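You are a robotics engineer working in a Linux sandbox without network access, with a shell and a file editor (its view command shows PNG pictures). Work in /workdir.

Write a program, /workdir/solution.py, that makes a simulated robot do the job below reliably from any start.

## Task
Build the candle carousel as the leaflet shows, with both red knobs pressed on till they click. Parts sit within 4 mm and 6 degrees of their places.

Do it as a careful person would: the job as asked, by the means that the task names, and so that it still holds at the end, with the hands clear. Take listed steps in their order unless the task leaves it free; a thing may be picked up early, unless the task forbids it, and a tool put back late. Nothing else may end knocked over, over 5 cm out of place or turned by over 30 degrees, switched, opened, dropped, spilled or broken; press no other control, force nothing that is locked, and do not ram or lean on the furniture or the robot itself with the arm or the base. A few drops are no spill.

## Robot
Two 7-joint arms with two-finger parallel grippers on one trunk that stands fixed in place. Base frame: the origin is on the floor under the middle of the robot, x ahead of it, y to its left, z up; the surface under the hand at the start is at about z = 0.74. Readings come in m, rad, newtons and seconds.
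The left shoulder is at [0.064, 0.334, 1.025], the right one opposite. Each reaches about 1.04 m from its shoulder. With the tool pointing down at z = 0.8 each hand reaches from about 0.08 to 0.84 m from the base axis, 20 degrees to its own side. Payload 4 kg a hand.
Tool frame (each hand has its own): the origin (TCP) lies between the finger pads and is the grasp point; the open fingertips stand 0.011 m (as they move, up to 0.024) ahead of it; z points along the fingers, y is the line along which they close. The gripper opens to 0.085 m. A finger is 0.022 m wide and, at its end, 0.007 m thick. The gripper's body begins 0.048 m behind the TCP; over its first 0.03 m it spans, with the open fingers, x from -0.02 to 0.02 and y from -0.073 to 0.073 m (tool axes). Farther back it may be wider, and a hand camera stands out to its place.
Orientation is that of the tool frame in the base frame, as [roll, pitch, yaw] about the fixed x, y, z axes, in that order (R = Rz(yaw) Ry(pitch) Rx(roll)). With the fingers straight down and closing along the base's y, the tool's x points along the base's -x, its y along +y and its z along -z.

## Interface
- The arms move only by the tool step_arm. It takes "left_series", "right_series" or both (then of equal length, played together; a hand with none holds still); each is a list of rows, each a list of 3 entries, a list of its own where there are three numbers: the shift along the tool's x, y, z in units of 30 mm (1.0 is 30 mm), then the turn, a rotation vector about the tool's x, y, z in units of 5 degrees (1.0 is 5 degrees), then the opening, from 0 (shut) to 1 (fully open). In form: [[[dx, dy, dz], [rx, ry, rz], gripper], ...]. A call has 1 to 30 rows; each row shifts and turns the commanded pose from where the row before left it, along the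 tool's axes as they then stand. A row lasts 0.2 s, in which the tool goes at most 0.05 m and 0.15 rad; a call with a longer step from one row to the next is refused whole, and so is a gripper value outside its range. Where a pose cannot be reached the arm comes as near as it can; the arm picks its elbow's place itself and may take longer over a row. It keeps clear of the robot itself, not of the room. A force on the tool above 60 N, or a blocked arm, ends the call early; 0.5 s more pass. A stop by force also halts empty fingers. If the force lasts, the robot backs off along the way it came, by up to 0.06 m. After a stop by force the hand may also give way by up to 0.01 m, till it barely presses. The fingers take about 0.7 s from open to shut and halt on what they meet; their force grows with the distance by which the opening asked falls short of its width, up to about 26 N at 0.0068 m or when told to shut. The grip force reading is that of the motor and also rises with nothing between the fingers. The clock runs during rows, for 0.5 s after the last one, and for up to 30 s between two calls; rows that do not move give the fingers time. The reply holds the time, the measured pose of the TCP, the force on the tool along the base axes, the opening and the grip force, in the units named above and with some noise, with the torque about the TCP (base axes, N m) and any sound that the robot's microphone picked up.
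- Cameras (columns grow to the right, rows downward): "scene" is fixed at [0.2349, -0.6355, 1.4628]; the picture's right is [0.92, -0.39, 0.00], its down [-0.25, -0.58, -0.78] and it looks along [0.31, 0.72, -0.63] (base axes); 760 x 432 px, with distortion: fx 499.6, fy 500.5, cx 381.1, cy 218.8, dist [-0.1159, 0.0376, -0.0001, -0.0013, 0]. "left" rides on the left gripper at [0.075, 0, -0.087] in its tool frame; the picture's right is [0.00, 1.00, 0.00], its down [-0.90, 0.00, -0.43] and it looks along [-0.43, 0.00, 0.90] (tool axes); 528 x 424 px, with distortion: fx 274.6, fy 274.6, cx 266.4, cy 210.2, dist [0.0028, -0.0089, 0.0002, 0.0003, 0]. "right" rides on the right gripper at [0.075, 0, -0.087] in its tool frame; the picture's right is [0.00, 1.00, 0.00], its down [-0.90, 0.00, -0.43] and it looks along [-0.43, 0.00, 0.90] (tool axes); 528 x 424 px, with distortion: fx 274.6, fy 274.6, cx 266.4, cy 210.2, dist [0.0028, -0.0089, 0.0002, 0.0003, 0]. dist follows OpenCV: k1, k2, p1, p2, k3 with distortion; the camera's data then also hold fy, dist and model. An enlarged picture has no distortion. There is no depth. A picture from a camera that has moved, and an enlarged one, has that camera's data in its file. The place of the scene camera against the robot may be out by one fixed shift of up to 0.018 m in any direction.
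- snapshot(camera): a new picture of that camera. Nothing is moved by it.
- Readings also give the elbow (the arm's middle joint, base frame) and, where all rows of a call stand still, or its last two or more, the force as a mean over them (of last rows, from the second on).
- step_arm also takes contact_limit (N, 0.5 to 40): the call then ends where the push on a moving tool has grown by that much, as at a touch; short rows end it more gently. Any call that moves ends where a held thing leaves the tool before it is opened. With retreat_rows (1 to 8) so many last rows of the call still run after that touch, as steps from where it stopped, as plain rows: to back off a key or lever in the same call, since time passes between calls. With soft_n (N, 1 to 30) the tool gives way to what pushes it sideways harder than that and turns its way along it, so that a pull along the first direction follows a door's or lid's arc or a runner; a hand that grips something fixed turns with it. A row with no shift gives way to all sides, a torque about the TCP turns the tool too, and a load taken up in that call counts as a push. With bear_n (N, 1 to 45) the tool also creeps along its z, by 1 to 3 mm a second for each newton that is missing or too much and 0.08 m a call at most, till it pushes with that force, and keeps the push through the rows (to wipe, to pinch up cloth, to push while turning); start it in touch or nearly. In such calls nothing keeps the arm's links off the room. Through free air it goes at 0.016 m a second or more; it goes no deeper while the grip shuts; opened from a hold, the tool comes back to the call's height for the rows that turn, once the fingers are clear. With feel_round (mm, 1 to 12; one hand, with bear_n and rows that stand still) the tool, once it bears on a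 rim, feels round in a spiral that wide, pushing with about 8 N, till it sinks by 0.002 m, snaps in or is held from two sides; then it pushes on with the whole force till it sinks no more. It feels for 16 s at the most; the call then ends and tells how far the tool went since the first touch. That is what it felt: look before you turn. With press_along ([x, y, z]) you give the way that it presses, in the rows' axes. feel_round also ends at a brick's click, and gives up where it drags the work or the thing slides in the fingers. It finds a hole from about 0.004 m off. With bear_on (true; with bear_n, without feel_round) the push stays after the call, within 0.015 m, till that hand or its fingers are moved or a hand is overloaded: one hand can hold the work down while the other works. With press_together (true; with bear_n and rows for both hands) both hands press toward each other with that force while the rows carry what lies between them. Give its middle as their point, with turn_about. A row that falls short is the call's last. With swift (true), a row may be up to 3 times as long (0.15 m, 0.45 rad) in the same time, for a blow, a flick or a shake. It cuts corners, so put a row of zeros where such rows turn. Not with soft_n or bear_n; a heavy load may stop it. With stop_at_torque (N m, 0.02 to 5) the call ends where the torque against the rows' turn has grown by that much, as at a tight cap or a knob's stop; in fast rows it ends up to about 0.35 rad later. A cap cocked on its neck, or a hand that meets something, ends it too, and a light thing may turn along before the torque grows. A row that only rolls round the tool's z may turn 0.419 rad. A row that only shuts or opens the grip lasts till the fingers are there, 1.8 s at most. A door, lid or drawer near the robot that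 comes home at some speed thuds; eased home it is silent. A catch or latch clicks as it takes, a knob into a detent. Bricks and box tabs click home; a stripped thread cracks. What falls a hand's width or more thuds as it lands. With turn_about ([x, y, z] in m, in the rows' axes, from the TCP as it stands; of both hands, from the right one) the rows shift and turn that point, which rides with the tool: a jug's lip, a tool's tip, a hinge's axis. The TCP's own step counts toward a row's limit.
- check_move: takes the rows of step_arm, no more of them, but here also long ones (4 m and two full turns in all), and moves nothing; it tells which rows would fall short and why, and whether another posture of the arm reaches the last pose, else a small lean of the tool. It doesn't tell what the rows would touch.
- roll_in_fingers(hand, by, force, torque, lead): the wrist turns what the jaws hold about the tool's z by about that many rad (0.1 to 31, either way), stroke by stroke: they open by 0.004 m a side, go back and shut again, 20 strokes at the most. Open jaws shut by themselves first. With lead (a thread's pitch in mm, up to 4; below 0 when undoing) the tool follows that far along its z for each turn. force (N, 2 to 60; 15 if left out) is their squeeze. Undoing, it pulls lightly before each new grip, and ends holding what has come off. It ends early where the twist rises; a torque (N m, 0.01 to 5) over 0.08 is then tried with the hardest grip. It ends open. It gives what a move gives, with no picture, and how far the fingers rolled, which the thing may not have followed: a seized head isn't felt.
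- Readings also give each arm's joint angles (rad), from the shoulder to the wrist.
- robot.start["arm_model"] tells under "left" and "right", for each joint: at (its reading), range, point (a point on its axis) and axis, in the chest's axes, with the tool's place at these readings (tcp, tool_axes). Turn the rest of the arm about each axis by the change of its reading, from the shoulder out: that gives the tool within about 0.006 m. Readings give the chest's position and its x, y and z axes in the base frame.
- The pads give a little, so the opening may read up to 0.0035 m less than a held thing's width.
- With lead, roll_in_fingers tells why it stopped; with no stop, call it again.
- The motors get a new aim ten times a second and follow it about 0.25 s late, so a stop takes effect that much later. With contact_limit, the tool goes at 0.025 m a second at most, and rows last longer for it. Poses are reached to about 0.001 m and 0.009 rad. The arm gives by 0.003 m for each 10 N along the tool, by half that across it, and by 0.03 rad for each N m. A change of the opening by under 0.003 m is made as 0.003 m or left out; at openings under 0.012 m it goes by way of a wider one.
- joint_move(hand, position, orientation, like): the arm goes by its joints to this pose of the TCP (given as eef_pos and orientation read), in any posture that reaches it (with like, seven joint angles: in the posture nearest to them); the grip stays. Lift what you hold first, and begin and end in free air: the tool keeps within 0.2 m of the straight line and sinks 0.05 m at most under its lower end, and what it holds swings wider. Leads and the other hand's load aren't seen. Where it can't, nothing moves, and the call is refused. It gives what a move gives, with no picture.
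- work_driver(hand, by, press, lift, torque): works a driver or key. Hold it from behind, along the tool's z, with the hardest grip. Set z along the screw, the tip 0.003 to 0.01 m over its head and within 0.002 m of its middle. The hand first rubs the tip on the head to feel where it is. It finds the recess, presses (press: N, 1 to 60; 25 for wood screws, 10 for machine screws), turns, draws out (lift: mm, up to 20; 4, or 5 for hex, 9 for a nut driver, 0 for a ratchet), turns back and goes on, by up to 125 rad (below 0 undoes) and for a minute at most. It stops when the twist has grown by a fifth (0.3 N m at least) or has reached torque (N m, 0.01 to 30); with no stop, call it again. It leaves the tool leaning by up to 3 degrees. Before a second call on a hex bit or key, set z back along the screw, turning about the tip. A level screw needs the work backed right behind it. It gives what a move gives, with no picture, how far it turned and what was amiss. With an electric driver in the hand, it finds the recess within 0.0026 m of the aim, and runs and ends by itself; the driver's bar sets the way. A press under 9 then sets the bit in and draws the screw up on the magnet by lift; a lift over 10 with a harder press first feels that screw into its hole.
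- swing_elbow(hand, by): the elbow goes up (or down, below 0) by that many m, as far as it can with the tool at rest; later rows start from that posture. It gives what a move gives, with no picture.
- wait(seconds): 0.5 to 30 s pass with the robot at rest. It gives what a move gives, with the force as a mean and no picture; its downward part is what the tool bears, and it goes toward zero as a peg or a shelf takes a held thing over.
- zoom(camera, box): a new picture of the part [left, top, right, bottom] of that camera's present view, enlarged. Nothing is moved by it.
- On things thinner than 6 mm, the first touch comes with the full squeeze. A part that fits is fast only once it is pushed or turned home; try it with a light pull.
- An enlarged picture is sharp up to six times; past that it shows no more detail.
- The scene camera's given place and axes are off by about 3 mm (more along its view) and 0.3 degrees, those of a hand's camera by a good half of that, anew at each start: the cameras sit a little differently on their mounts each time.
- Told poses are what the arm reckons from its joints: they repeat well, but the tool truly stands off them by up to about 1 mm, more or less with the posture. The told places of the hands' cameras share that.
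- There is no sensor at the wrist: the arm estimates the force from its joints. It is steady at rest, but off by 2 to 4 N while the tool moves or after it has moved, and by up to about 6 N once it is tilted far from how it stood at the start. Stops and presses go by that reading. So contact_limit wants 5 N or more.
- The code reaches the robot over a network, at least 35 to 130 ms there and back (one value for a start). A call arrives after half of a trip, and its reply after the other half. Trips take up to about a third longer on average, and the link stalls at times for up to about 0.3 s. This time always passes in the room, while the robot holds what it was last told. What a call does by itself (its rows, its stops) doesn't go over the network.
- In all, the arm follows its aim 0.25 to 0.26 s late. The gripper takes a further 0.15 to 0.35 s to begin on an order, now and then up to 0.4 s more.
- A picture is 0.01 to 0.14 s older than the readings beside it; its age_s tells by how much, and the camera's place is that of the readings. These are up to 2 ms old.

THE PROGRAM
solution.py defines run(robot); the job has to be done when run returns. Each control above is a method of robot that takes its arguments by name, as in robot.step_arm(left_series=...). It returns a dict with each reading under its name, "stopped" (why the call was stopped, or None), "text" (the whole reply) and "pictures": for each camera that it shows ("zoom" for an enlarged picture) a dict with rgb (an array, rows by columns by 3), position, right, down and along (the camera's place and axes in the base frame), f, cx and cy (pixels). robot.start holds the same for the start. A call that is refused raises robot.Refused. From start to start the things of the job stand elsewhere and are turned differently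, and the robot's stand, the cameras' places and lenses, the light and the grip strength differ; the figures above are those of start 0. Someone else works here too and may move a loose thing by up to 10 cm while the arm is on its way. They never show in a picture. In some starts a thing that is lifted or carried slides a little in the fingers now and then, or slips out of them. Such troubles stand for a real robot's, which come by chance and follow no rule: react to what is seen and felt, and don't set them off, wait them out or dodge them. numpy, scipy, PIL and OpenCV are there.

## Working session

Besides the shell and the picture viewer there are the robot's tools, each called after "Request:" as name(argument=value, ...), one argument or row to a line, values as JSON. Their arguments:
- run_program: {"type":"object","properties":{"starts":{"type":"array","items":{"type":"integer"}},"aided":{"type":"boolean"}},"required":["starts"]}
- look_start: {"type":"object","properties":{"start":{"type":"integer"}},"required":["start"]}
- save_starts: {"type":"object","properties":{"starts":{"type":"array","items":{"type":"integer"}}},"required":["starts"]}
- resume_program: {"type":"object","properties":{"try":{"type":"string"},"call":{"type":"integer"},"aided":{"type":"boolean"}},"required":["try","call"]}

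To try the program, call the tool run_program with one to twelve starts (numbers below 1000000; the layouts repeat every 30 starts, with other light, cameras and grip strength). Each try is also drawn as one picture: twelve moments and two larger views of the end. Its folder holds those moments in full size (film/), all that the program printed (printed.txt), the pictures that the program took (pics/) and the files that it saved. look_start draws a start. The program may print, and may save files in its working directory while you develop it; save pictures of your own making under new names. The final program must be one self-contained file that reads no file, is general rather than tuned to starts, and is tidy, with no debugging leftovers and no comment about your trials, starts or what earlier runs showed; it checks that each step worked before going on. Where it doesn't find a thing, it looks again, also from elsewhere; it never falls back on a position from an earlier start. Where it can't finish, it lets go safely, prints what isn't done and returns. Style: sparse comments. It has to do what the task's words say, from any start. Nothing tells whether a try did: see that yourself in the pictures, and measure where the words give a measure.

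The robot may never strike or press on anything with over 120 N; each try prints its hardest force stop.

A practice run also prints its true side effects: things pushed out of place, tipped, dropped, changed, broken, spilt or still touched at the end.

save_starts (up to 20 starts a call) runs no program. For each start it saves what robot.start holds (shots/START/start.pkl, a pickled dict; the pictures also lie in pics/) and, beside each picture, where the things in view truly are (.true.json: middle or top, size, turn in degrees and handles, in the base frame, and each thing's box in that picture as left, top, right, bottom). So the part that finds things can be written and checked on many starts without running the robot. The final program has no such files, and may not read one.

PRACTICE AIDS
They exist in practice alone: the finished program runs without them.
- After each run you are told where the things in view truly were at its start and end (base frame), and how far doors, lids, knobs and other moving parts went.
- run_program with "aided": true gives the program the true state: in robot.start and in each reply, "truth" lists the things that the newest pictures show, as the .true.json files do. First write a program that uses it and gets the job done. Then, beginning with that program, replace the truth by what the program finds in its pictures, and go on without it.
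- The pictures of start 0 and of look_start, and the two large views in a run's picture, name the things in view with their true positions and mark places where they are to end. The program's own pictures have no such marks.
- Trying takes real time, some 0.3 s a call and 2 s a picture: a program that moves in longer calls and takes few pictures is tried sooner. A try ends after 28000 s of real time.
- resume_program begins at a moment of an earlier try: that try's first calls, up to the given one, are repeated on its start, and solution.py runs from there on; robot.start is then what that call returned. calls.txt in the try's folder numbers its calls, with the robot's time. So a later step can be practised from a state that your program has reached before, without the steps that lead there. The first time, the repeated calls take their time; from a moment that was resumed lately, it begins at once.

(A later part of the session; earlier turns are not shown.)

```bash
cd /workdir && cat src/a_geom.py src/b_arm.py
```

```text
"""Builds the candle carousel: turntable, figures, tealights, pillars, bridge, knobs, fan."""
import math
import re
from collections import namedtuple
from contextlib import suppress
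from functools import cached_property, lru_cache

import cv2
import numpy as np
from scipy.ndimage import uniform_filter
from scipy.optimize import least_squares
from scipy.spatial import cKDTree
from scipy.spatial.transform import Rotation
from scipy.special import expit

MM = 0.001
DEG = math.pi / 180
TABLE = 0.74
LEAFLETS_X, LEAFLETS_TOP = 0.775, 1.01
UP = np.array([0.0, 0.0, 1.0])


class Trouble(Exception):
    """A step did not work; it may be tried again."""


class Lost(Trouble):
    """Something is not where it was thought to be."""


# ---------------------------------------------------------------- geometry

def rot(v):
    return cv2.Rodrigues(np.asarray(v, float))[0]


def rotvec(R):
    return Rotation.from_matrix(R).as_rotvec()


def rot_y(a):
    c, s = math.cos(a), math.sin(a)
    return np.array([[c, 0, s], [0, 1, 0], [-s, 0, c]])


def rot_z(a):
    c, s = math.cos(a), math.sin(a)
    return np.array([[c, -s, 0], [s, c, 0], [0, 0, 1]])


def frame(p=(0, 0, 0), R=None):
    T = np.eye(4)
    T[:3, 3] = p
    if R is not None:
        T[:3, :3] = R
    return T


def inverse(T):
    return np.linalg.inv(T)


def apply(T, P):
    return np.asarray(P, float) @ T[:3, :3].T + T[:3, 3]


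def shifted(T, d):
    return frame(T[:3, 3] + d, T[:3, :3])


def turned(T, R, about):
    return frame(about + R @ (T[:3, 3] - about), R @ T[:3, :3])


def norm(v):
    return float(np.linalg.norm(v))


def unit(v):
    return v / np.maximum(np.linalg.norm(v, axis=-1, keepdims=True), 1e-12)


def wrap(a, period=2 * math.pi):
    return (a + period / 2) % period - period / 2


def heading(v):
    return math.atan2(v[1], v[0])


def level(a):
    return np.array([math.cos(a), math.sin(a), 0.0])


def angle(a, b):
    return math.acos(np.clip(unit(a) @ unit(b), -1, 1))


def swing(a, b):
    """The least rotation that takes direction a to b."""
    axis = np.cross(a, b)
    return rot(unit(axis if norm(axis) > 1e-9 else np.cross(a, [0.6, 0.8, 0.0])) * angle(a, b))


def pointing(azimuth, tilt):
    """Tool axes with the hand camera behind the fingers as seen along azimuth, fingers leaning that way by tilt."""
    return rot_z(azimuth) @ rot_y(-tilt) @ np.diag([-1.0, 1.0, -1.0])


def between(A, B, t):
    R = A[:3, :3] @ rot(rotvec(A[:3, :3].T @ B[:3, :3]) * t)
    return frame(A[:3, 3] + t * (B[:3, 3] - A[:3, 3]), R)


def gap(A, B):
    return norm(A[:3, 3] - B[:3, 3]), norm(rotvec(A[:3, :3].T @ B[:3, :3]))


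def path_through(poses, step, turn):
    out = []
    for A, B in zip(poses, poses[1:]):
        d, a = gap(A, B)
        n = max(1, math.ceil(max(d / step, a / turn)))
        out += [between(A, B, (i + 1) / n) for i in range(n)]
    return out


# ---------------------------------------------------------------- arms

UPPER_ARM, FOREARM, WRIST = 0.421, 0.314, 0.31
SIDE = {"left": 1, "right": -1}
JOINT_SIGNS = {"left": np.array([-1, 1, 1, 1, 1, 1, 1]), "right": np.array([1, 1, -1, 1, -1, 1, -1])}
JOINT_LOW = np.array([-2.5, -0.05, -3.05, 0.15, -2.5, 0.0, -3.05])
JOINT_HIGH = np.array([2.5, 2.2, 3.05, 2.53, 2.5, 2.04, 3.05])
FULL_OPENING = 0.085
CAMERA_MOUNT = frame([0.075, 0, -0.087], np.array([[0, -0.903, -0.43], [1, 0, 0], [0, -0.43, 0.903]]))


def fingertip(opening):
    return -0.033 + math.sqrt(0.057 ** 2 - (opening / 2 - 0.0063) ** 2)


@lru_cache(64)
def hand_boxes(opening):
    """Rows of (low corner, high corner) in the tool frame; the first six are the fingers."""
    w, t = opening / 2 / MM, fingertip(opening) / MM
    boxes = []
    for x, inner, outer, back, front in ((11, w, w + 7, t - 7, t), (11, w, w + 14, t - 39, t - 6),
                                         (18, w - 2, w + 31, -50, t - 39)):
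        boxes += [[-x, inner, back, x, outer, front], [-x, -outer, back, x, -inner, front]]
    boxes += [[-20, -73, -103, 20, 73, -48], [-39, -24, -330, 39, 24, -101], [-28, -39, -330, 28, 39, -101],
              [35, -15, -128, 100, 15, -83], [30, -52, -172, 80, 52, -137], [-58, -22, -123, -28, 22, -84]]
    return np.array(boxes).reshape(-1, 2, 3) * MM


def box_distance(boxes, P):
    """Signed distance of each point (columns) to each box (rows)."""
    d = np.maximum(boxes[:, None, 0] - P, P - boxes[:, None, 1])
    return np.sqrt((np.maximum(d, 0) ** 2).sum(-1)) + np.minimum(d.max(-1), 0)


def boxes_hide(boxes, P, eye):
    t = (boxes[:, :, None] - P) / (eye - P + 1e-12)
    near, far = t.min(1).max(-1), t.max(1).min(-1)
    return ((near < far) & (far > 0) & (near < 1)).any(0)


def box_corners(boxes):
    pick = np.array([[i, j, k] for i in (0, 1) for j in (0, 1) for k in (0, 1)])
    return boxes[:, pick, np.arange(3)].reshape(-1, 3)


class Arm:
    def __init__(self, robot, name):
        self.robot, self.name = robot, name
        self.shoulder = np.array([0.06, 0.33 * SIDE[name], 1.025])
        self.camera_error, self.offset = np.eye(4), np.zeros(3)
        self.opening = FULL_OPENING
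        self.held = self.hold = self.grip = self.table_colour = None
        self.clicked = False
        self.read(robot.start)
        self.commanded = self.pose

    def read(self, reply):
        name = self.name
        axes = Rotation.from_euler("xyz", reply[name + "_orientation"]).as_matrix()
        self.pose = frame(self.offset + reply[name + "_eef_pos"], axes)
        self.width = reply[name + "_width"]
        self.force = np.array(reply[name + "_force"], float)
        self.joints = np.array(reply[name + "_joint angles"], float)
        for sound in re.findall(r"snap|click|pop", " ".join(re.findall(r"heard:.*", reply["text"]))):
            self.clicked = sound != "pop"
        if self.held and (self.width < self.grip.width / 2 or "left the tool" in reply["text"]):
            self.held = None
        if self.held:
            self.held.pose = self.pose @ self.hold

    def adjust(self, offset):
        self.pose, self.commanded = (shifted(T, offset - self.offset) for T in (self.pose, self.commanded))
        self.offset = offset

    def posture(self, T):
        """Joint angles for a pose with the elbow up, or None where it is out of reach."""
        w = T[:3, 3] - WRIST * T[:3, 2] - self.shoulder
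        d = norm(w)
        if not 0.25 < d < UPPER_ARM + FOREARM:
            return None
        bend = math.acos((d * d - UPPER_ARM ** 2 - FOREARM ** 2) / (2 * UPPER_ARM * FOREARM))
        pitch = math.acos(w[2] / d) - math.acos((UPPER_ARM ** 2 - FOREARM ** 2 + d * d) / (2 * d * UPPER_ARM))
        M = (rot_z(heading(w)) @ rot_y(pitch + bend)).T @ T[:3, :3]
        wrist = [math.atan2(M[1, 2], M[0, 2]), math.acos(min(1, max(-1, M[2, 2]))), math.atan2(-M[2, 1], M[2, 0])]
        return np.array([heading(w), pitch, 0, bend] + wrist) * JOINT_SIGNS[self.name]

    def slack(self, T):
        """How far the joints stay from their limits at a pose (rad), and the wrist's roll there."""
        q = self.posture(T)
        if q is None:
            return -1.0, 0.0
        return float(min((q - JOINT_LOW).min(), (JOINT_HIGH - q).min())), float(q[6])

    def astray(self):
        """Whether the wrist has flipped, or the elbow has wandered from the posture that the plans reckon with."""
        q = self.posture(self.pose)
        return self.joints[5] < 0 or (q is not None and q[5] > 0.8 and abs(self.joints - q)[4:].max() > 0.5)

    def within_reach(self, T):
        """The pose, or the nearest one toward or away from the shoulder that the arm reaches easily."""
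        out = level(heading(T[:3, 3] - self.shoulder))
        tries = (shifted(T, side * d * out) for d in np.arange(0, 0.2, 0.015) for side in (-1, 1))
        return next((S for S in tries if self.slack(S)[0] > 0.12), T)

    def sweep(self, A, B):
        """Poses from A to B along which the wrist rolls evenly, so that it never meets its stop."""
        first, last = self.slack(A)[1], self.slack(B)[1]
        lean = rotvec(swing(A[:3, 2], B[:3, 2]))
        count = math.ceil(max(gap(A, B)[0] / 0.02, norm(lean) / 0.12, abs(last - first) / 0.12, 1))
        poses = []
        for t in np.arange(1, count) / count:
            T = frame(A[:3, 3] + t * (B[:3, 3] - A[:3, 3]), rot(lean * t) @ A[:3, :3])
            poses.append(self.rolled(T, first + t * (last - first) - self.slack(T)[1]))
        return poses + [B]

    def rolled(self, T, by):
        return T @ frame(R=rot_z(by * SIDE[self.name]))

    def rows(self, poses):
        """Rows for step_arm, in the steps of 0.1 mm and 1 mrad that the robot keeps, and the pose after each."""
        T, rows, reached = self.commanded, [], []
        for goal in poses:
            d = np.round(T[:3, :3].T @ (goal[:3, 3] - T[:3, 3]), 4)
            w = np.round(rotvec(T[:3, :3].T @ goal[:3, :3]), 3)
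            rows.append([(d / 0.03).tolist(), (w / (5 * DEG)).tolist(), self.opening / FULL_OPENING])
            T = T @ frame(d, rot(w))
            reached.append(T)
        return rows, reached

    def play(self, poses, free=True, **options):
        """Runs through the poses, a row each; returns why it was stopped, if it was."""
        for first in range(0, len(poses), 30):
            rows, reached = self.rows(poses[first:first + 30])
            try:
                reply = self.robot.step_arm(**{self.name + "_series": rows}, **options)
            except self.robot.Refused as refusal:
                raise Trouble(f"a move was refused: {refusal}")
            self.read(reply)
            self.commanded = reached[-1]
            if reply["stopped"] or (free and gap(self.commanded, self.pose)[0] > 0.02):
                self.commanded = self.pose
                if reply["stopped"]:
                    return reply["stopped"]
        if free:
            self.commanded = between(self.commanded, self.pose, 0.25)
        return None

    def glide(self, poses, step=0.04, turn=0.13, rest=1, **options):
        """Moves through the poses, easing in and out."""
        poses = [self.commanded] + list(poses)
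        lengths = [max(d / step, a / turn, 1e-6) for d, a in map(gap, poses, poses[1:])]
        marks = np.concatenate([[0], np.cumsum(lengths)])
        n = math.ceil(marks[-1]) + (2 if marks[-1] > 0.5 else 0)
        pace = np.minimum(1, np.minimum(np.arange(n) + 0.7, n - np.arange(n) - 0.3) / 2.5)
        path = []
        for s in np.cumsum(pace) / pace.sum() * marks[-1]:
            i = min(np.searchsorted(marks, s, "right") - 1, len(lengths) - 1)
            path.append(between(poses[i], poses[i + 1], (s - marks[i]) / lengths[i]))
        return self.play(path + [path[-1]] * rest, **options)

    def move(self, poses, **options):
        """Glides through free air."""
        load = self.held
        stopped = self.glide(poses, **options)
        if load and not self.held:
            raise Lost(f"the {load.shape.name} has slipped out of the fingers")
        if stopped:
            raise Lost(f"the {self.name} hand was stopped: {stopped}")

    def creep(self, T, limit, step=0.002):
        """Moves slowly to a pose; returns whether something was in the way."""
        path = path_through([self.commanded, T], step, 0.03)
        return self.play(path, free=False, contact_limit=limit) is not None

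    def press(self, most=42, travel=4 * MM):
        """Pushes straight down, harder and harder, till there is a click or the hand has sunk by travel."""
        start, aim, unloaded = self.pose, self.commanded, self.force[2]
        for _ in range(24):
            drift = (self.pose - start)[:3, 3]
            if self.clicked or self.force[2] - unloaded > most or drift[2] < -travel:
                break
            T = shifted(self.commanded, -0.6 * drift * [1, 1, 0] - 2 * MM * UP)
            T[:3, :3] = rot(0.6 * rotvec(start[:3, :3] @ self.pose[:3, :3].T)) @ T[:3, :3]
            if self.play([between(self.commanded, T, 0.5), T], free=False):
                break
        self.play(path_through([self.commanded, shifted(aim, (self.pose - start)[2, 3] * UP)], 3 * MM, 1), free=False)

    def jaws(self, opening):
        self.opening = min(opening, FULL_OPENING)
        for _ in range(3):
            if not self.play([self.commanded], free=False):
                break

    def raise_elbow(self):
        self.read(self.robot.swing_elbow(hand=self.name, by=0.3))
        self.commanded = self.pose

    def take_posture(self, T):
        orientation = Rotation.from_matrix(T[:3, :3]).as_euler("xyz")
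        with suppress(self.robot.Refused):
            self.read(self.robot.joint_move(hand=self.name, position=(T[:3, 3] - self.offset).tolist(),
                                            orientation=orientation.tolist(), like=self.posture(T).tolist()))
            self.commanded = self.pose

    def viewpoint(self, target, distance, azimuth, tilt):
        """The tool pose that centres a point in the hand camera."""
        R = pointing(azimuth, tilt)
        return frame(target - R @ apply(CAMERA_MOUNT, [0, 0, distance]), R)

    def tile(self, low, high):
        """An enlarged picture of a part of the view, given in shares of its width and height."""
        size = np.array(self.robot.start["pictures"][self.name]["rgb"].shape[1::-1])
        box = [int(round(v)) for v in (*(low * size), *(high * size))]
        return View(self.robot.zoom(camera=self.name, box=box)["pictures"]["zoom"], self)

    def picture(self, points):
        """An enlarged picture that takes in the points."""
        lens = self.robot.start["pictures"][self.name]
        P = apply(inverse(self.pose @ CAMERA_MOUNT), points)
        uv = lens["f"] * P[:, :2] / np.maximum(P[:, 2:], 0.02) + [lens["cx"], lens["cy"]]
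        uv = np.clip(uv / lens["rgb"].shape[1::-1], 0, 1)
        half = max(np.ptp(uv, axis=0).max(), 1 / 6) / 2
        middle = np.clip((uv.min(0) + uv.max(0)) / 2, half, 1 - half)
        return self.tile(middle - half, middle + half)
```

```bash
cd /workdir && cat src/c_models.py src/d_vision.py
```

```text
# ---------------------------------------------------------------- shapes of the parts

RED, GREEN, WOOD, WHITE, DARK, ANY, ORANGE, BARE = range(8)


class Shape:
    """A part as turned pieces and prisms, in mm about the middle of its underside."""

    def __init__(self, name, middle):
        self.name, self.middle = name, middle * MM
        self.bands = np.zeros((0, 6))
        self.solids = []
        self.edges = np.zeros((0, 14))
        self.skin = np.zeros((0, 7))

    @property
    def colours(self):
        return [colour for colour in range(ANY) if colour in self.skin[:, 6]]

    @cached_property
    def colour(self):
        return max(self.colours, key=self.skin[:, 6].tolist().count)

    def add_edges(self, P, tangent, before, after, convex, sharp, keep=None):
        rows = np.column_stack(np.broadcast_arrays(*P.T, *np.transpose(tangent), *np.transpose(before),
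                                                   *np.transpose(after), convex, sharp))
        self.edges = np.vstack([self.edges, rows if keep is None else rows[keep(P / MM)]])

    def add_skin(self, P, normal, colour):
        self.skin = np.vstack([self.skin, np.column_stack(np.broadcast_arrays(*P.T, *np.transpose(normal), colour))])

    @staticmethod
    def spokes(radius, spacing):
        n = max(8, int(2 * math.pi * radius / spacing))
        a = np.arange(n) * 2 * math.pi / n
        return np.column_stack([np.cos(a), np.sin(a), 0 * a])

    def turn(self, profile, at=(0, 0), keep=None, spacing=4 * MM):
        """profile: (radius, height, colour of the band that follows) from below, round the outside, to the top."""
        centre = np.array([*at, 0]) * MM
        rz = np.array([p[:2] for p in profile]) * MM
        step = np.diff(rz, axis=0)
        normals = unit(step[:, ::-1] * [1, -1])
        colours = []
        for i, (a, b, n) in enumerate(zip(rz, rz[1:], normals)):
            colours.append(profile[i][2] if len(profile[i]) > 2 else colours[-1])
            self.bands = np.vstack([self.bands, [*centre[:2], *a, *b]])
            count = math.ceil(norm(b - a) / spacing)
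            for r, z in a + np.outer((np.arange(count) + 0.5) / count, b - a):
                out = self.spokes(r, spacing)
                self.add_skin(centre + r * out + z * UP, n[0] * out + n[1] * UP, colours[-1])
            if i and a[0] > 0:
                m, out = normals[i - 1], self.spokes(a[0], min(2 * MM + a[0] / 50, a[0] / 6))
                sharp = m @ n < math.cos(40 * DEG) or colours[-1] != colours[-2]
                self.add_edges(centre + a[0] * out + a[1] * UP, np.cross(UP, out), m[0] * out + m[1] * UP,
                               n[0] * out + n[1] * UP, m[0] * n[1] - m[1] * n[0] > 0, sharp, keep)
        return self

    def hole(self, x, y, z, radius, facing=1):
        out = self.spokes(radius, radius / 7)
        P = (np.array([x, y, z]) + radius * out) * MM
        self.add_edges(P, np.cross(UP, out), facing * UP, facing * UP, False, True)
        return self

    def plate(self, corners, thickness, colour, place=np.eye(4), keep=None):
        """A convex plate; its corners run anticlockwise in the x-y plane of place."""
        corners = apply(place, np.column_stack([corners, np.zeros(len(corners))]) * MM)
        up, thickness = place[:3, 2], thickness * MM
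        runs = np.roll(corners, -1, axis=0) - corners
        sides = unit(np.cross(runs, up))
        limits = (sides * corners).sum(1)
        self.solids.append((np.vstack([sides, up, -up]), np.append(limits, [up @ corners[0] + thickness, -up @ corners[0]])))
        grid = apply(place, np.mgrid[-120:121:5, -120:121:5, 0:1].reshape(3, -1).T * MM)
        for face, lift in ((-up, 0), (up, thickness)):
            self.add_skin(grid[(grid @ sides.T < limits - MM).all(1)] + lift * up, face, colour)
            for corner, run, side in zip(corners, runs, sides):
                count = math.ceil(norm(run) / (2 * MM))
                P = corner + lift * up + np.outer((np.arange(count) + 0.5) / count, run)
                self.add_edges(P, unit(run), face, side, True, True, keep)
                self.add_skin(P[::2], side, ANY)
        return self

    def outline(self, eye):
        """Points and directions of the edges that face an eye, and the points lifted off the surface."""
        P, tangent, before, after = (self.edges[:, i:i + 3] for i in (0, 3, 6, 9))
        a, b = ((eye - P) * before).sum(1) > 0, ((eye - P) * after).sum(1) > 0
        shown = np.where(a & b, self.edges[:, 13], (a != b) * self.edges[:, 12]) > 0
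        found = [(P[shown], tangent[shown], unit(before + after + 0.01 * unit(eye - P))[shown])]
        for x, y, r0, z0, r1, z1 in self.bands:
            length, rho = math.hypot(r1 - r0, z1 - z0), math.hypot(eye[0] - x, eye[1] - y)
            nr, nz = (z1 - z0) / length, (r0 - r1) / length
            offset = nr * r0 + nz * (z0 - eye[2])
            if nr > 0 and abs(offset) < nr * rho:
                count = math.ceil(length / (1.5 * MM))
                t = (np.arange(count)[:, None] + 0.5) / count
                for side in (-1, 1):
                    out = level(heading(eye - [x, y, 0]) + side * math.acos(offset / (nr * rho)))
                    start, run = np.array([x, y, z0]) + r0 * out, (r1 - r0) * out + (z1 - z0) * UP
                    found.append((start + t * run, np.tile(run / length, (count, 1)), np.tile(nr * out + nz * UP, (count, 1))))
        P, tangent, normal = map(np.vstack, zip(*found))
        return P, tangent, P + 0.3 * MM * normal

    def hides(self, P, eye):
        """Which points the shape hides from an eye."""
        x, y, r0, z0, r1, z1 = self.bands.T[:, :, None]
        rise = np.where(abs(z1 - z0) < 1e-6, 1e-5, z1 - z0)
        d, slope = eye - P, (r1 - r0) / rise
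        px, py, r = P[:, 0] - x, P[:, 1] - y, r0 + slope * (P[:, 2] - z0)
        a = d[:, 0] ** 2 + d[:, 1] ** 2 - (slope * d[:, 2]) ** 2
        b = px * d[:, 0] + py * d[:, 1] - r * slope * d[:, 2]
        with np.errstate(invalid="ignore", divide="ignore"):
            root = np.sqrt(b * b - a * (px * px + py * py - r * r))
            t = (np.array([root, -root]) - b) / a
            along = (P[:, 2] + t * d[:, 2] - z0) / rise
            hidden = ((t > 0) & (t < 1) & (along >= 0) & (along <= 1)).any((0, 1))
            for normals, limits in self.solids:
                speed = d @ normals.T
                t = (limits - P @ normals.T) / speed
                hidden |= np.where(speed < 0, t, 0).max(1, initial=0) < np.where(speed > 0, t, 1).min(1, initial=1)
        return hidden


class Thing:
    def __init__(self, shape, pose):
        self.shape, self.pose = shape, pose

    def moved(self, D):
        return Thing(self.shape, D @ self.pose)

    def at(self, height):
        return apply(self.pose, height * UP)

    @property
    def middle(self):
        return self.at(self.shape.middle)

    @property
    def points(self):
        return apply(self.pose, self.shape.skin[:, :3])

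    def hides(self, P, eye):
        T = inverse(self.pose)
        return self.shape.hides(apply(T, P), apply(T, eye))


def rectangle(length, width):
    return np.array([[-1, -1], [1, -1], [1, 1], [-1, 1]]) * [length / 2, width / 2]


def arc(radius, middle, first, last, count):
    return [(math.sqrt(radius ** 2 - (z - middle) ** 2), z) for z in np.linspace(first, last, count)]


BASE_TOP, POST_X, RING_X, RING_Y = 0.020, 0.075, 0.052, -0.062
DISC_TOP, POCKET_Y, POCKET_DEPTH = 0.028, 0.030, 0.0065
SHOULDER, SPINDLE_TOP, SOCKET, NOSE = 0.133, 0.184, 0.013, 0.040
BRIDGE_TOP, BLOCK_TOP, HUB_DEPTH = 0.010, 0.022, 0.017

BASE = Shape("base", 20).turn([(0, 0, WOOD), (104, 0), (106, 2), (106, 20), (0, 20)], spacing=6 * MM)
BASE.hole(0, 0, 20, 3.15).hole(0, 0, 20, 8)
TURNTABLE = Shape("turntable", 28).turn([(0, 0, ANY), (2, 0), (3, 2), (3, 13), (11, 13), (11, 18, WOOD), (48, 18), (48, 28),
                                     (3, 28), (3, 180), (0.8, 184), (0, 184)])
BRIDGE = Shape("bridge", 8).plate(rectangle(150, 22), 10, WOOD, keep=lambda P: abs(abs(P[:, 0]) - 40) < 28)
BRIDGE.turn([(0, 0, WOOD), (16, 0), (16, 10), (0, 10)], keep=lambda P: abs(P[:, 1]) > 11).hole(0, 0, 10, 3.5)
for _side in (-1, 1):
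    BASE.turn([(22.7, 20, ANY), (22.7, 26), (21.1, 26), (19.4, 23.5), (19.4, 20)], at=(52 * _side, -62)).hole(75 * _side, 0, 20, 5.15)
    TURNTABLE.hole(0, 30 * _side, 28, 10.5)
    BRIDGE.turn([(0, 0, WOOD), (13, 0), (13, 10), (0, 10)], at=(75 * _side, 0),
                keep=lambda P: (abs(P[:, 1]) > 11) | (abs(P[:, 0]) > 75)).hole(75 * _side, 0, 10, 4.3)
_FOOT = [(0, 0, ANY), (9, 0), (10, 1)]
TREE = Shape("tree", 22).turn(_FOOT + [(10, 9, GREEN), (14.5, 9), (8, 27), (12, 27), (5.5, 43), (8.5, 43), (0.5, 62), (0, 62)],
                          spacing=3 * MM)
SNOWMAN = Shape("snowman", 19).turn(
    _FOOT + [(10, 9), (9, 9, WHITE)] + arc(13.5, 19, 11.5, 27.5, 7) + [(7.8, 30, RED), (9, 30), (9, 33), (7.6, 33, WHITE)]
    + arc(9.7, 39, 35, 43.5, 5) + [(7, 45.5, DARK), (10.5, 45.5), (10.5, 47), (7, 47), (7, 58), (0, 58)], spacing=3 * MM)
TEALIGHT = Shape("tealight", 16).turn([(0, 0, ANY), (18.3, 0), (18.8, 16, WHITE), (0, 16)])
PILLAR = Shape("pillar", 75).turn([(0, 0, WOOD), (3.5, 0), (5, 2), (5, 13), (9.5, 13), (9.5, 25), (6.5, 29), (9, 35), (6.6, 41),
                               (8, 58), (8, 90), (6.6, 105), (9, 111), (6.5, 117), (9.5, 121), (9.5, 133), (4, 133),
                               (4, 150), (2.4, 153), (0, 153)])
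KNOB = Shape("knob", 11).turn([(0, 0, RED), (8.4, 0), (10.2, 2.5), (10.9, 6), (10.9, 13), (10.1, 16), (8.1, 19), (4.7, 21.2), (0, 22.2)],
                          spacing=2.5 * MM).hole(0, 0, 0, 5.3, facing=-1)
FAN = Shape("fan", 42).turn([(0, 0, ANY), (14.9, 0), (14.9, 30, WOOD), (8.9, 32, RED), (8.9, 46), (6, 50), (0, 50)], spacing=3 * MM)
for _blade in range(8):
    FAN.plate([(12, -4.1), (76, -19.6), (83, -13.8), (85, 0), (83, 13.8), (76, 19.6), (12, 4.1)], 2, WOOD,
              frame(24.5 * MM * UP, rot_z(_blade * math.pi / 4) @ rot([25.5 * DEG, 0, 0])) @ frame(-2 * MM * UP),
              keep=lambda P: np.hypot(P[:, 0], P[:, 1]) > 17)
BLOCK = Shape("block", 22).plate(rectangle(230, 60), 22, WOOD)


# ---------------------------------------------------------------- measuring in pictures

UNITS = np.array([MM, MM, MM, DEG, DEG, DEG])


class View:
    def __init__(self, picture, arm):
        self.arm, self.tool = arm, arm.pose
        self.rgb = picture["rgb"]
        self.f, self.centre = picture["f"], np.array([picture["cx"], picture["cy"]])
        axes = Rotation.from_matrix(np.column_stack([picture[k] for k in ("right", "down", "along")])).as_matrix()
        self.told = frame(picture["position"], axes)
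        self.hand = hand_boxes(arm.width)[:7] + np.array([[-1.5], [1.5]]) * MM

    @property
    def camera(self):
        return shifted(self.told @ self.arm.camera_error, self.arm.offset)

    def project(self, P):
        """Pixels of points, and the size of a pixel there."""
        Q = apply(inverse(self.camera), P)
        size = np.maximum(Q[..., 2], 0.01) / self.f
        return Q[..., :2] / size[..., None] + self.centre, size

    @property
    def ground(self):
        """For each pixel, the point at the table's height that it looks at."""
        uv = (np.dstack(np.meshgrid(*map(np.arange, self.rgb.shape[1::-1]))) - self.centre) / self.f
        eye, rays = self.camera[:3, 3], uv @ self.camera[:3, :2].T + self.camera[:3, 2]
        return eye + rays * (TABLE - eye[2]) / rays[..., 2:]

    def sees(self, P, things=()):
        """Which points are in the picture and hidden neither by the hand nor by the things."""
        uv, eye = self.project(P)[0], self.camera[:3, 3]
        seen = ((uv > 2) & (uv < np.array(self.rgb.shape[1::-1]) - 3)).all(1)
        tool = inverse(self.tool)
        seen[seen] = ~boxes_hide(self.hand, apply(tool, P[seen]), apply(tool, eye))
        for thing in things:
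            if seen.any():
                seen[seen] = ~thing.hides(P[seen], eye)
        return seen

    def edges_of(self, things, others):
        """Visible edge points of things and their normals in the picture."""
        found = []
        for thing in things:
            P, tangent, lifted = thing.shape.outline(apply(inverse(thing.pose), self.camera[:3, 3]))
            found.append([apply(thing.pose, Q) for Q in (P, P + 1e-4 * tangent, lifted)])
        P, ahead, lifted = map(np.vstack, zip(*found))
        seen = self.sees(lifted, [*things, *others])
        run = self.project(ahead[seen])[0] - self.project(P[seen])[0]
        return P[seen], unit(run[:, ::-1] * [1, -1])

    def pixels(self, P):
        uv = np.rint(self.project(P)[0]).astype(int)
        return uv[..., 1].clip(0, self.rgb.shape[0] - 1), uv[..., 0].clip(0, self.rgb.shape[1] - 1)

    def sample(self, picture, P):
        return picture[self.pixels(P)].astype(np.float32)

    @cached_property
    def logs(self):
        """Logarithms of red to green, of green, and of blue to green."""
        logs = np.log(cv2.GaussianBlur(self.rgb.astype(np.float32), (0, 0), 0.7) + 8)
        return (logs - logs[..., 1:2] * np.float32([1, 0, 1])).astype(np.float16)

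    @cached_property
    def colours(self):
        """How much each pixel is of each colour, judged against the table near it."""
        tones = self.logs - self.arm.table_colour
        table = expit((0.12 - abs(tones[..., 0]) - abs(tones[..., 2])) / 0.02) * (abs(tones[..., 1]) < 0.5)
        coarse = cv2.resize(np.dstack([tones * table[..., None], table]), None, fx=0.125, fy=0.125, interpolation=cv2.INTER_AREA)
        near = cv2.resize(cv2.GaussianBlur(coarse, (0, 0), self.f / 70), self.rgb.shape[1::-1])
        r, light, b = np.moveaxis(tones - near[..., :3] / (near[..., 3:] + 0.03), -1, 0)
        warmth = r - b
        pale = expit((self.rgb.max(-1) - np.float32(222)) / 6) * expit((light + warmth - 0.2) / 0.04) * expit((0.3 - r - b) / 0.05)
        wood = expit((warmth - 0.27) / 0.04) * expit((-b - 0.1) / 0.03) * expit((r - 0.03) / 0.04) * expit((0.5 - r - b) / 0.08)
        plain = expit((0.4 - warmth) / 0.04) * expit((r + 0.1) / 0.03)
        maps = {RED: expit((r + b - 0.35) / 0.08),
                GREEN: expit((-r - 0.12) / 0.04) * expit((-b - 0.15) / 0.05),
                WOOD: np.maximum(wood, 0.8 * pale),
                WHITE: plain * expit((light + 1.5 * warmth - 0.17) / 0.05) * expit((light + 0.25) / 0.1),
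                DARK: plain * expit((warmth - 0.04) / 0.025) * expit((-light - 0.2) / 0.1),
                ANY: 0 * r,
                ORANGE: expit((warmth - 0.7) / 0.08) * expit((0.45 - r - b) / 0.08),
                BARE: table}
        return np.dstack([maps[colour] for colour in range(8)]).astype(np.float16)

    @cached_property
    def clear(self):
        """Which pixels lie inside the picture and off the hand."""
        mask = np.zeros(self.rgb.shape[:2], np.uint8)
        mask[1:-1, 1:-1] = 1
        for corners in box_corners(self.hand).reshape(-1, 8, 3):
            uv = np.rint(self.project(apply(self.tool, corners))[0]).clip(-9999, 9999)
            cv2.fillConvexPoly(mask, cv2.convexHull(uv.astype(np.int32)), 0)
        return mask

    def blurred(self, gamma, blur):
        return cv2.GaussianBlur(cv2.LUT(self.rgb, np.linspace(0, 1, 256, dtype=np.float32) ** gamma), (0, 0), blur)

    @lru_cache(24)
    def tones(self, blur):
        return self.blurred(2.2, blur)

    @lru_cache(64)
    def grain(self, blur):
        """The direction of the edge at each pixel as the cosine and sine of twice its angle, shorter where it is faint."""
        smooth = self.blurred(0.5, blur)
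        du, dv = (cv2.Sobel(smooth, -1, k, 1 - k, scale=blur / 3) for k in (1, 0))
        uu, uv, vv = (np.einsum("ijk,ijk->ij", a, b) for a, b in ((du, du), (du, dv), (dv, dv)))
        return (np.dstack([uu - vv, 2 * uv]) * (self.clear / (uu + vv + 0.08 ** 2))[..., None]).astype(np.float16)

    def contrast(self, uv, normal, offsets, blur):
        """Strength of an edge, 0 to 1, and its raw slope, at offsets across each point."""
        blur = round(blur, 1)
        step = max(1.0, blur)
        tangent = normal[:, ::-1] * [1, -1]
        at = uv[:, None] + offsets[:, None] * normal[:, None]

        def tone(shift):
            grid = (at + shift[:, None]).astype(np.float32)
            return cv2.remap(self.tones(blur), grid, None, cv2.INTER_LINEAR, borderMode=cv2.BORDER_REPLICATE)
        a, b = (sum(tone(step * (side * normal + k * tangent)) for k in (-1.5, 0, 1.5)) / 3 for side in (-1, 1))
        contrast = (((a + 0.004) ** 0.22 - (b + 0.004) ** 0.22) ** 2).sum(-1)
        return contrast / (contrast + 0.05 ** 2), np.linalg.norm(a - b, axis=-1)

    def match(self, P, normal, spread):
        """For each edge point the offset (m) to the likeliest edge within about spread, and its strength."""
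        uv, size = self.project(P)
        window = max(spread / np.median(size), 1.0)
        blur = float(np.clip(window / 4, 0.7, 2.0))
        step = max(0.5, window / 8)
        offsets = np.arange(-math.ceil(2.5 * window / step), math.ceil(2.5 * window / step) + 1) * step
        strength, slope = self.contrast(uv, normal, offsets, blur)
        left, mid, right = slope[:, :-2], slope[:, 1:-1], slope[:, 2:]
        merit = strength[:, 1:-1] * ((mid >= left) & (mid > right))
        best = (merit * np.exp(-0.5 * (offsets[1:-1] / window) ** 2)).argmax(1)
        left, mid, right, merit = (a[np.arange(len(P)), best] for a in (left, mid, right, merit))
        fraction = np.clip(0.5 * (left - right) / np.minimum(left - 2 * mid + right, -1e-6), -0.5, 0.5)
        return (offsets[best + 1] + fraction * step) * size, merit


def motion(F, twist):
    """The motion that shifts and turns the frame F along and about its own axes."""
    return F @ frame(twist[:3], rot(twist[3:])) @ inverse(F)


def guess(things, views, give, F, others):
    """The motion, among many within about give, that lays a group's outline best on the edges in the views."""
    give, random = np.array(give) * UNITS, np.random.default_rng(0)
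    outlines = []
    for view in views:
        P, normal = view.edges_of(things, others)
        if len(P) >= 8:
            pick = random.permutation(len(P))[:100]
            x, y = normal[pick].T
            outlines.append((view, apply(inverse(F), P[pick]), np.column_stack([x * x - y * y, 2 * x * y]), np.median(view.project(P)[1])))
    twists = np.zeros((1, 6))
    for scale in (1, 0.4, 0.16, 0.07) if outlines else ():
        twists = np.vstack([twists, np.resize(twists, (480, 6)) + scale * give * random.normal(size=(480, 6))])
        turns = Rotation.from_rotvec(twists[:, 3:]).as_matrix()
        merit = -0.008 * ((twists / give) ** 2).sum(1)
        for view, P, bearing, pixel in outlines:
            moved = apply(F, P @ turns.transpose(0, 2, 1) + twists[:, None, :3])
            blur = 2 ** (round(2 * math.log2(np.clip(0.25 * scale * give[:3].max() / pixel, 0.7, 8))) / 2)
            along = (view.sample(view.grain(blur), moved) * bearing).sum(-1)
            merit += np.maximum(along, 0).sum(1) / sum(len(outline[1]) for outline in outlines)
        twists = twists[np.argsort(-merit)[:12]]
    return motion(F, twists[0])


def fit(things, views, give, F=None, others=(), spread=2 * MM):
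    """Fits a rigid group to the edges in the views. give: how far (mm, degrees) it may be off along and about F's axes.

    Returns the motion that brings it there and the share of its outline that the pictures bear out."""
    F = things[0].pose if F is None else F
    give = np.array(give) * UNITS
    twist, support = np.zeros(6), 0.0
    for spread in np.geomspace(spread, 0.2 * MM, 8):
        A, b = np.diag(give ** -2.0), -twist / give ** 2
        borne, total = 0.0, 0
        group = [thing.moved(motion(F, twist)) for thing in things]
        for view in views:
            P, normal = view.edges_of(group, others)
            if len(P) < 8:
                continue
            offset, merit = view.match(P, normal, spread)
            size = view.project(P)[1]
            pixel, camera = float(np.median(size)), view.camera
            N = normal @ camera[:3, :2].T
            N = N - camera[:3, 2] * ((N * (P - camera[:3, 3])).sum(1) / (size * view.f))[:, None]
            J = np.hstack([N @ F[:3, :3], np.cross(P - F[:3, 3] - F[:3, :3] @ twist[:3], N) @ F[:3, :3]])
            weight = merit / (1 + (offset / max(spread, pixel)) ** 2)
            weight *= min(1, 40 / len(P)) / (max(0.15 * MM, 0.5 * pixel) ** 2 + (spread / 3) ** 2)
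            A, b = A + J.T @ (J * weight[:, None]), b + J.T @ (weight * offset)
            borne += ((merit > 0.25) & (abs(offset) < max(0.45 * MM, 1.2 * pixel))).sum()
            total += len(P)
        twist, support = twist + np.linalg.solve(A, b), (borne + 3) / (total + 6)
    return motion(F, twist), support


def align(things, views, give, F, others=()):
    """Like fit, but from farther off."""
    D = guess(things, views, give, F, others)
    for spread in (2 * MM, MM):
        step, support = fit([thing.moved(D) for thing in things], views, give, F, others, spread)
        D = step @ D
    return D, support


def calibrate(arm, views, base):
    """Finds from views of the base how the camera sits on its mount and how far the arm misjudges its place."""
    marks = np.array([level(a) * 0.09 + BASE_TOP * UP for a in np.arange(4) * math.pi / 2])
    seen = []
    for view in views:
        D, support = align([base], [view], (6, 6, 4, 1, 1, 3), frame(base.middle))
        if support > 0.75:
            seen.append((view.told, apply(inverse(view.camera) @ D @ base.pose, marks)))
    if len(seen) < 4:
        raise Trouble("the base is not seen well enough to check the camera")

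    flat = frame([*base.pose[:2, 3], TABLE], rot_z(heading(base.pose[:3, 0])))

    def unpack(x):
        return frame(x[:3] * MM, rot(x[3:6] * MM)), flat @ frame(x[6:9] * MM, rot(x[9:] * MM))

    def residual(x):
        error, T = unpack(x)
        misses = [(apply(told @ error, P) - apply(T, marks)).ravel() / (0.6 * MM) for told, P in seen]
        return np.concatenate(misses + [x[:3] / 1.5, x[3:6] / 3, x[8:11] / [1.0, 2, 2]])
    result = least_squares(residual, np.zeros(12), loss="soft_l1")
    if np.sqrt(np.mean(result.fun ** 2)) > 1.5:
        raise Trouble("the views of the base do not agree")
    arm.camera_error, T = unpack(result.x)
    arm.adjust(flat[:3, 3] - T[:3, 3])
    return frame(flat[:3, 3], rot_z(heading(T[:3, 0])))
```

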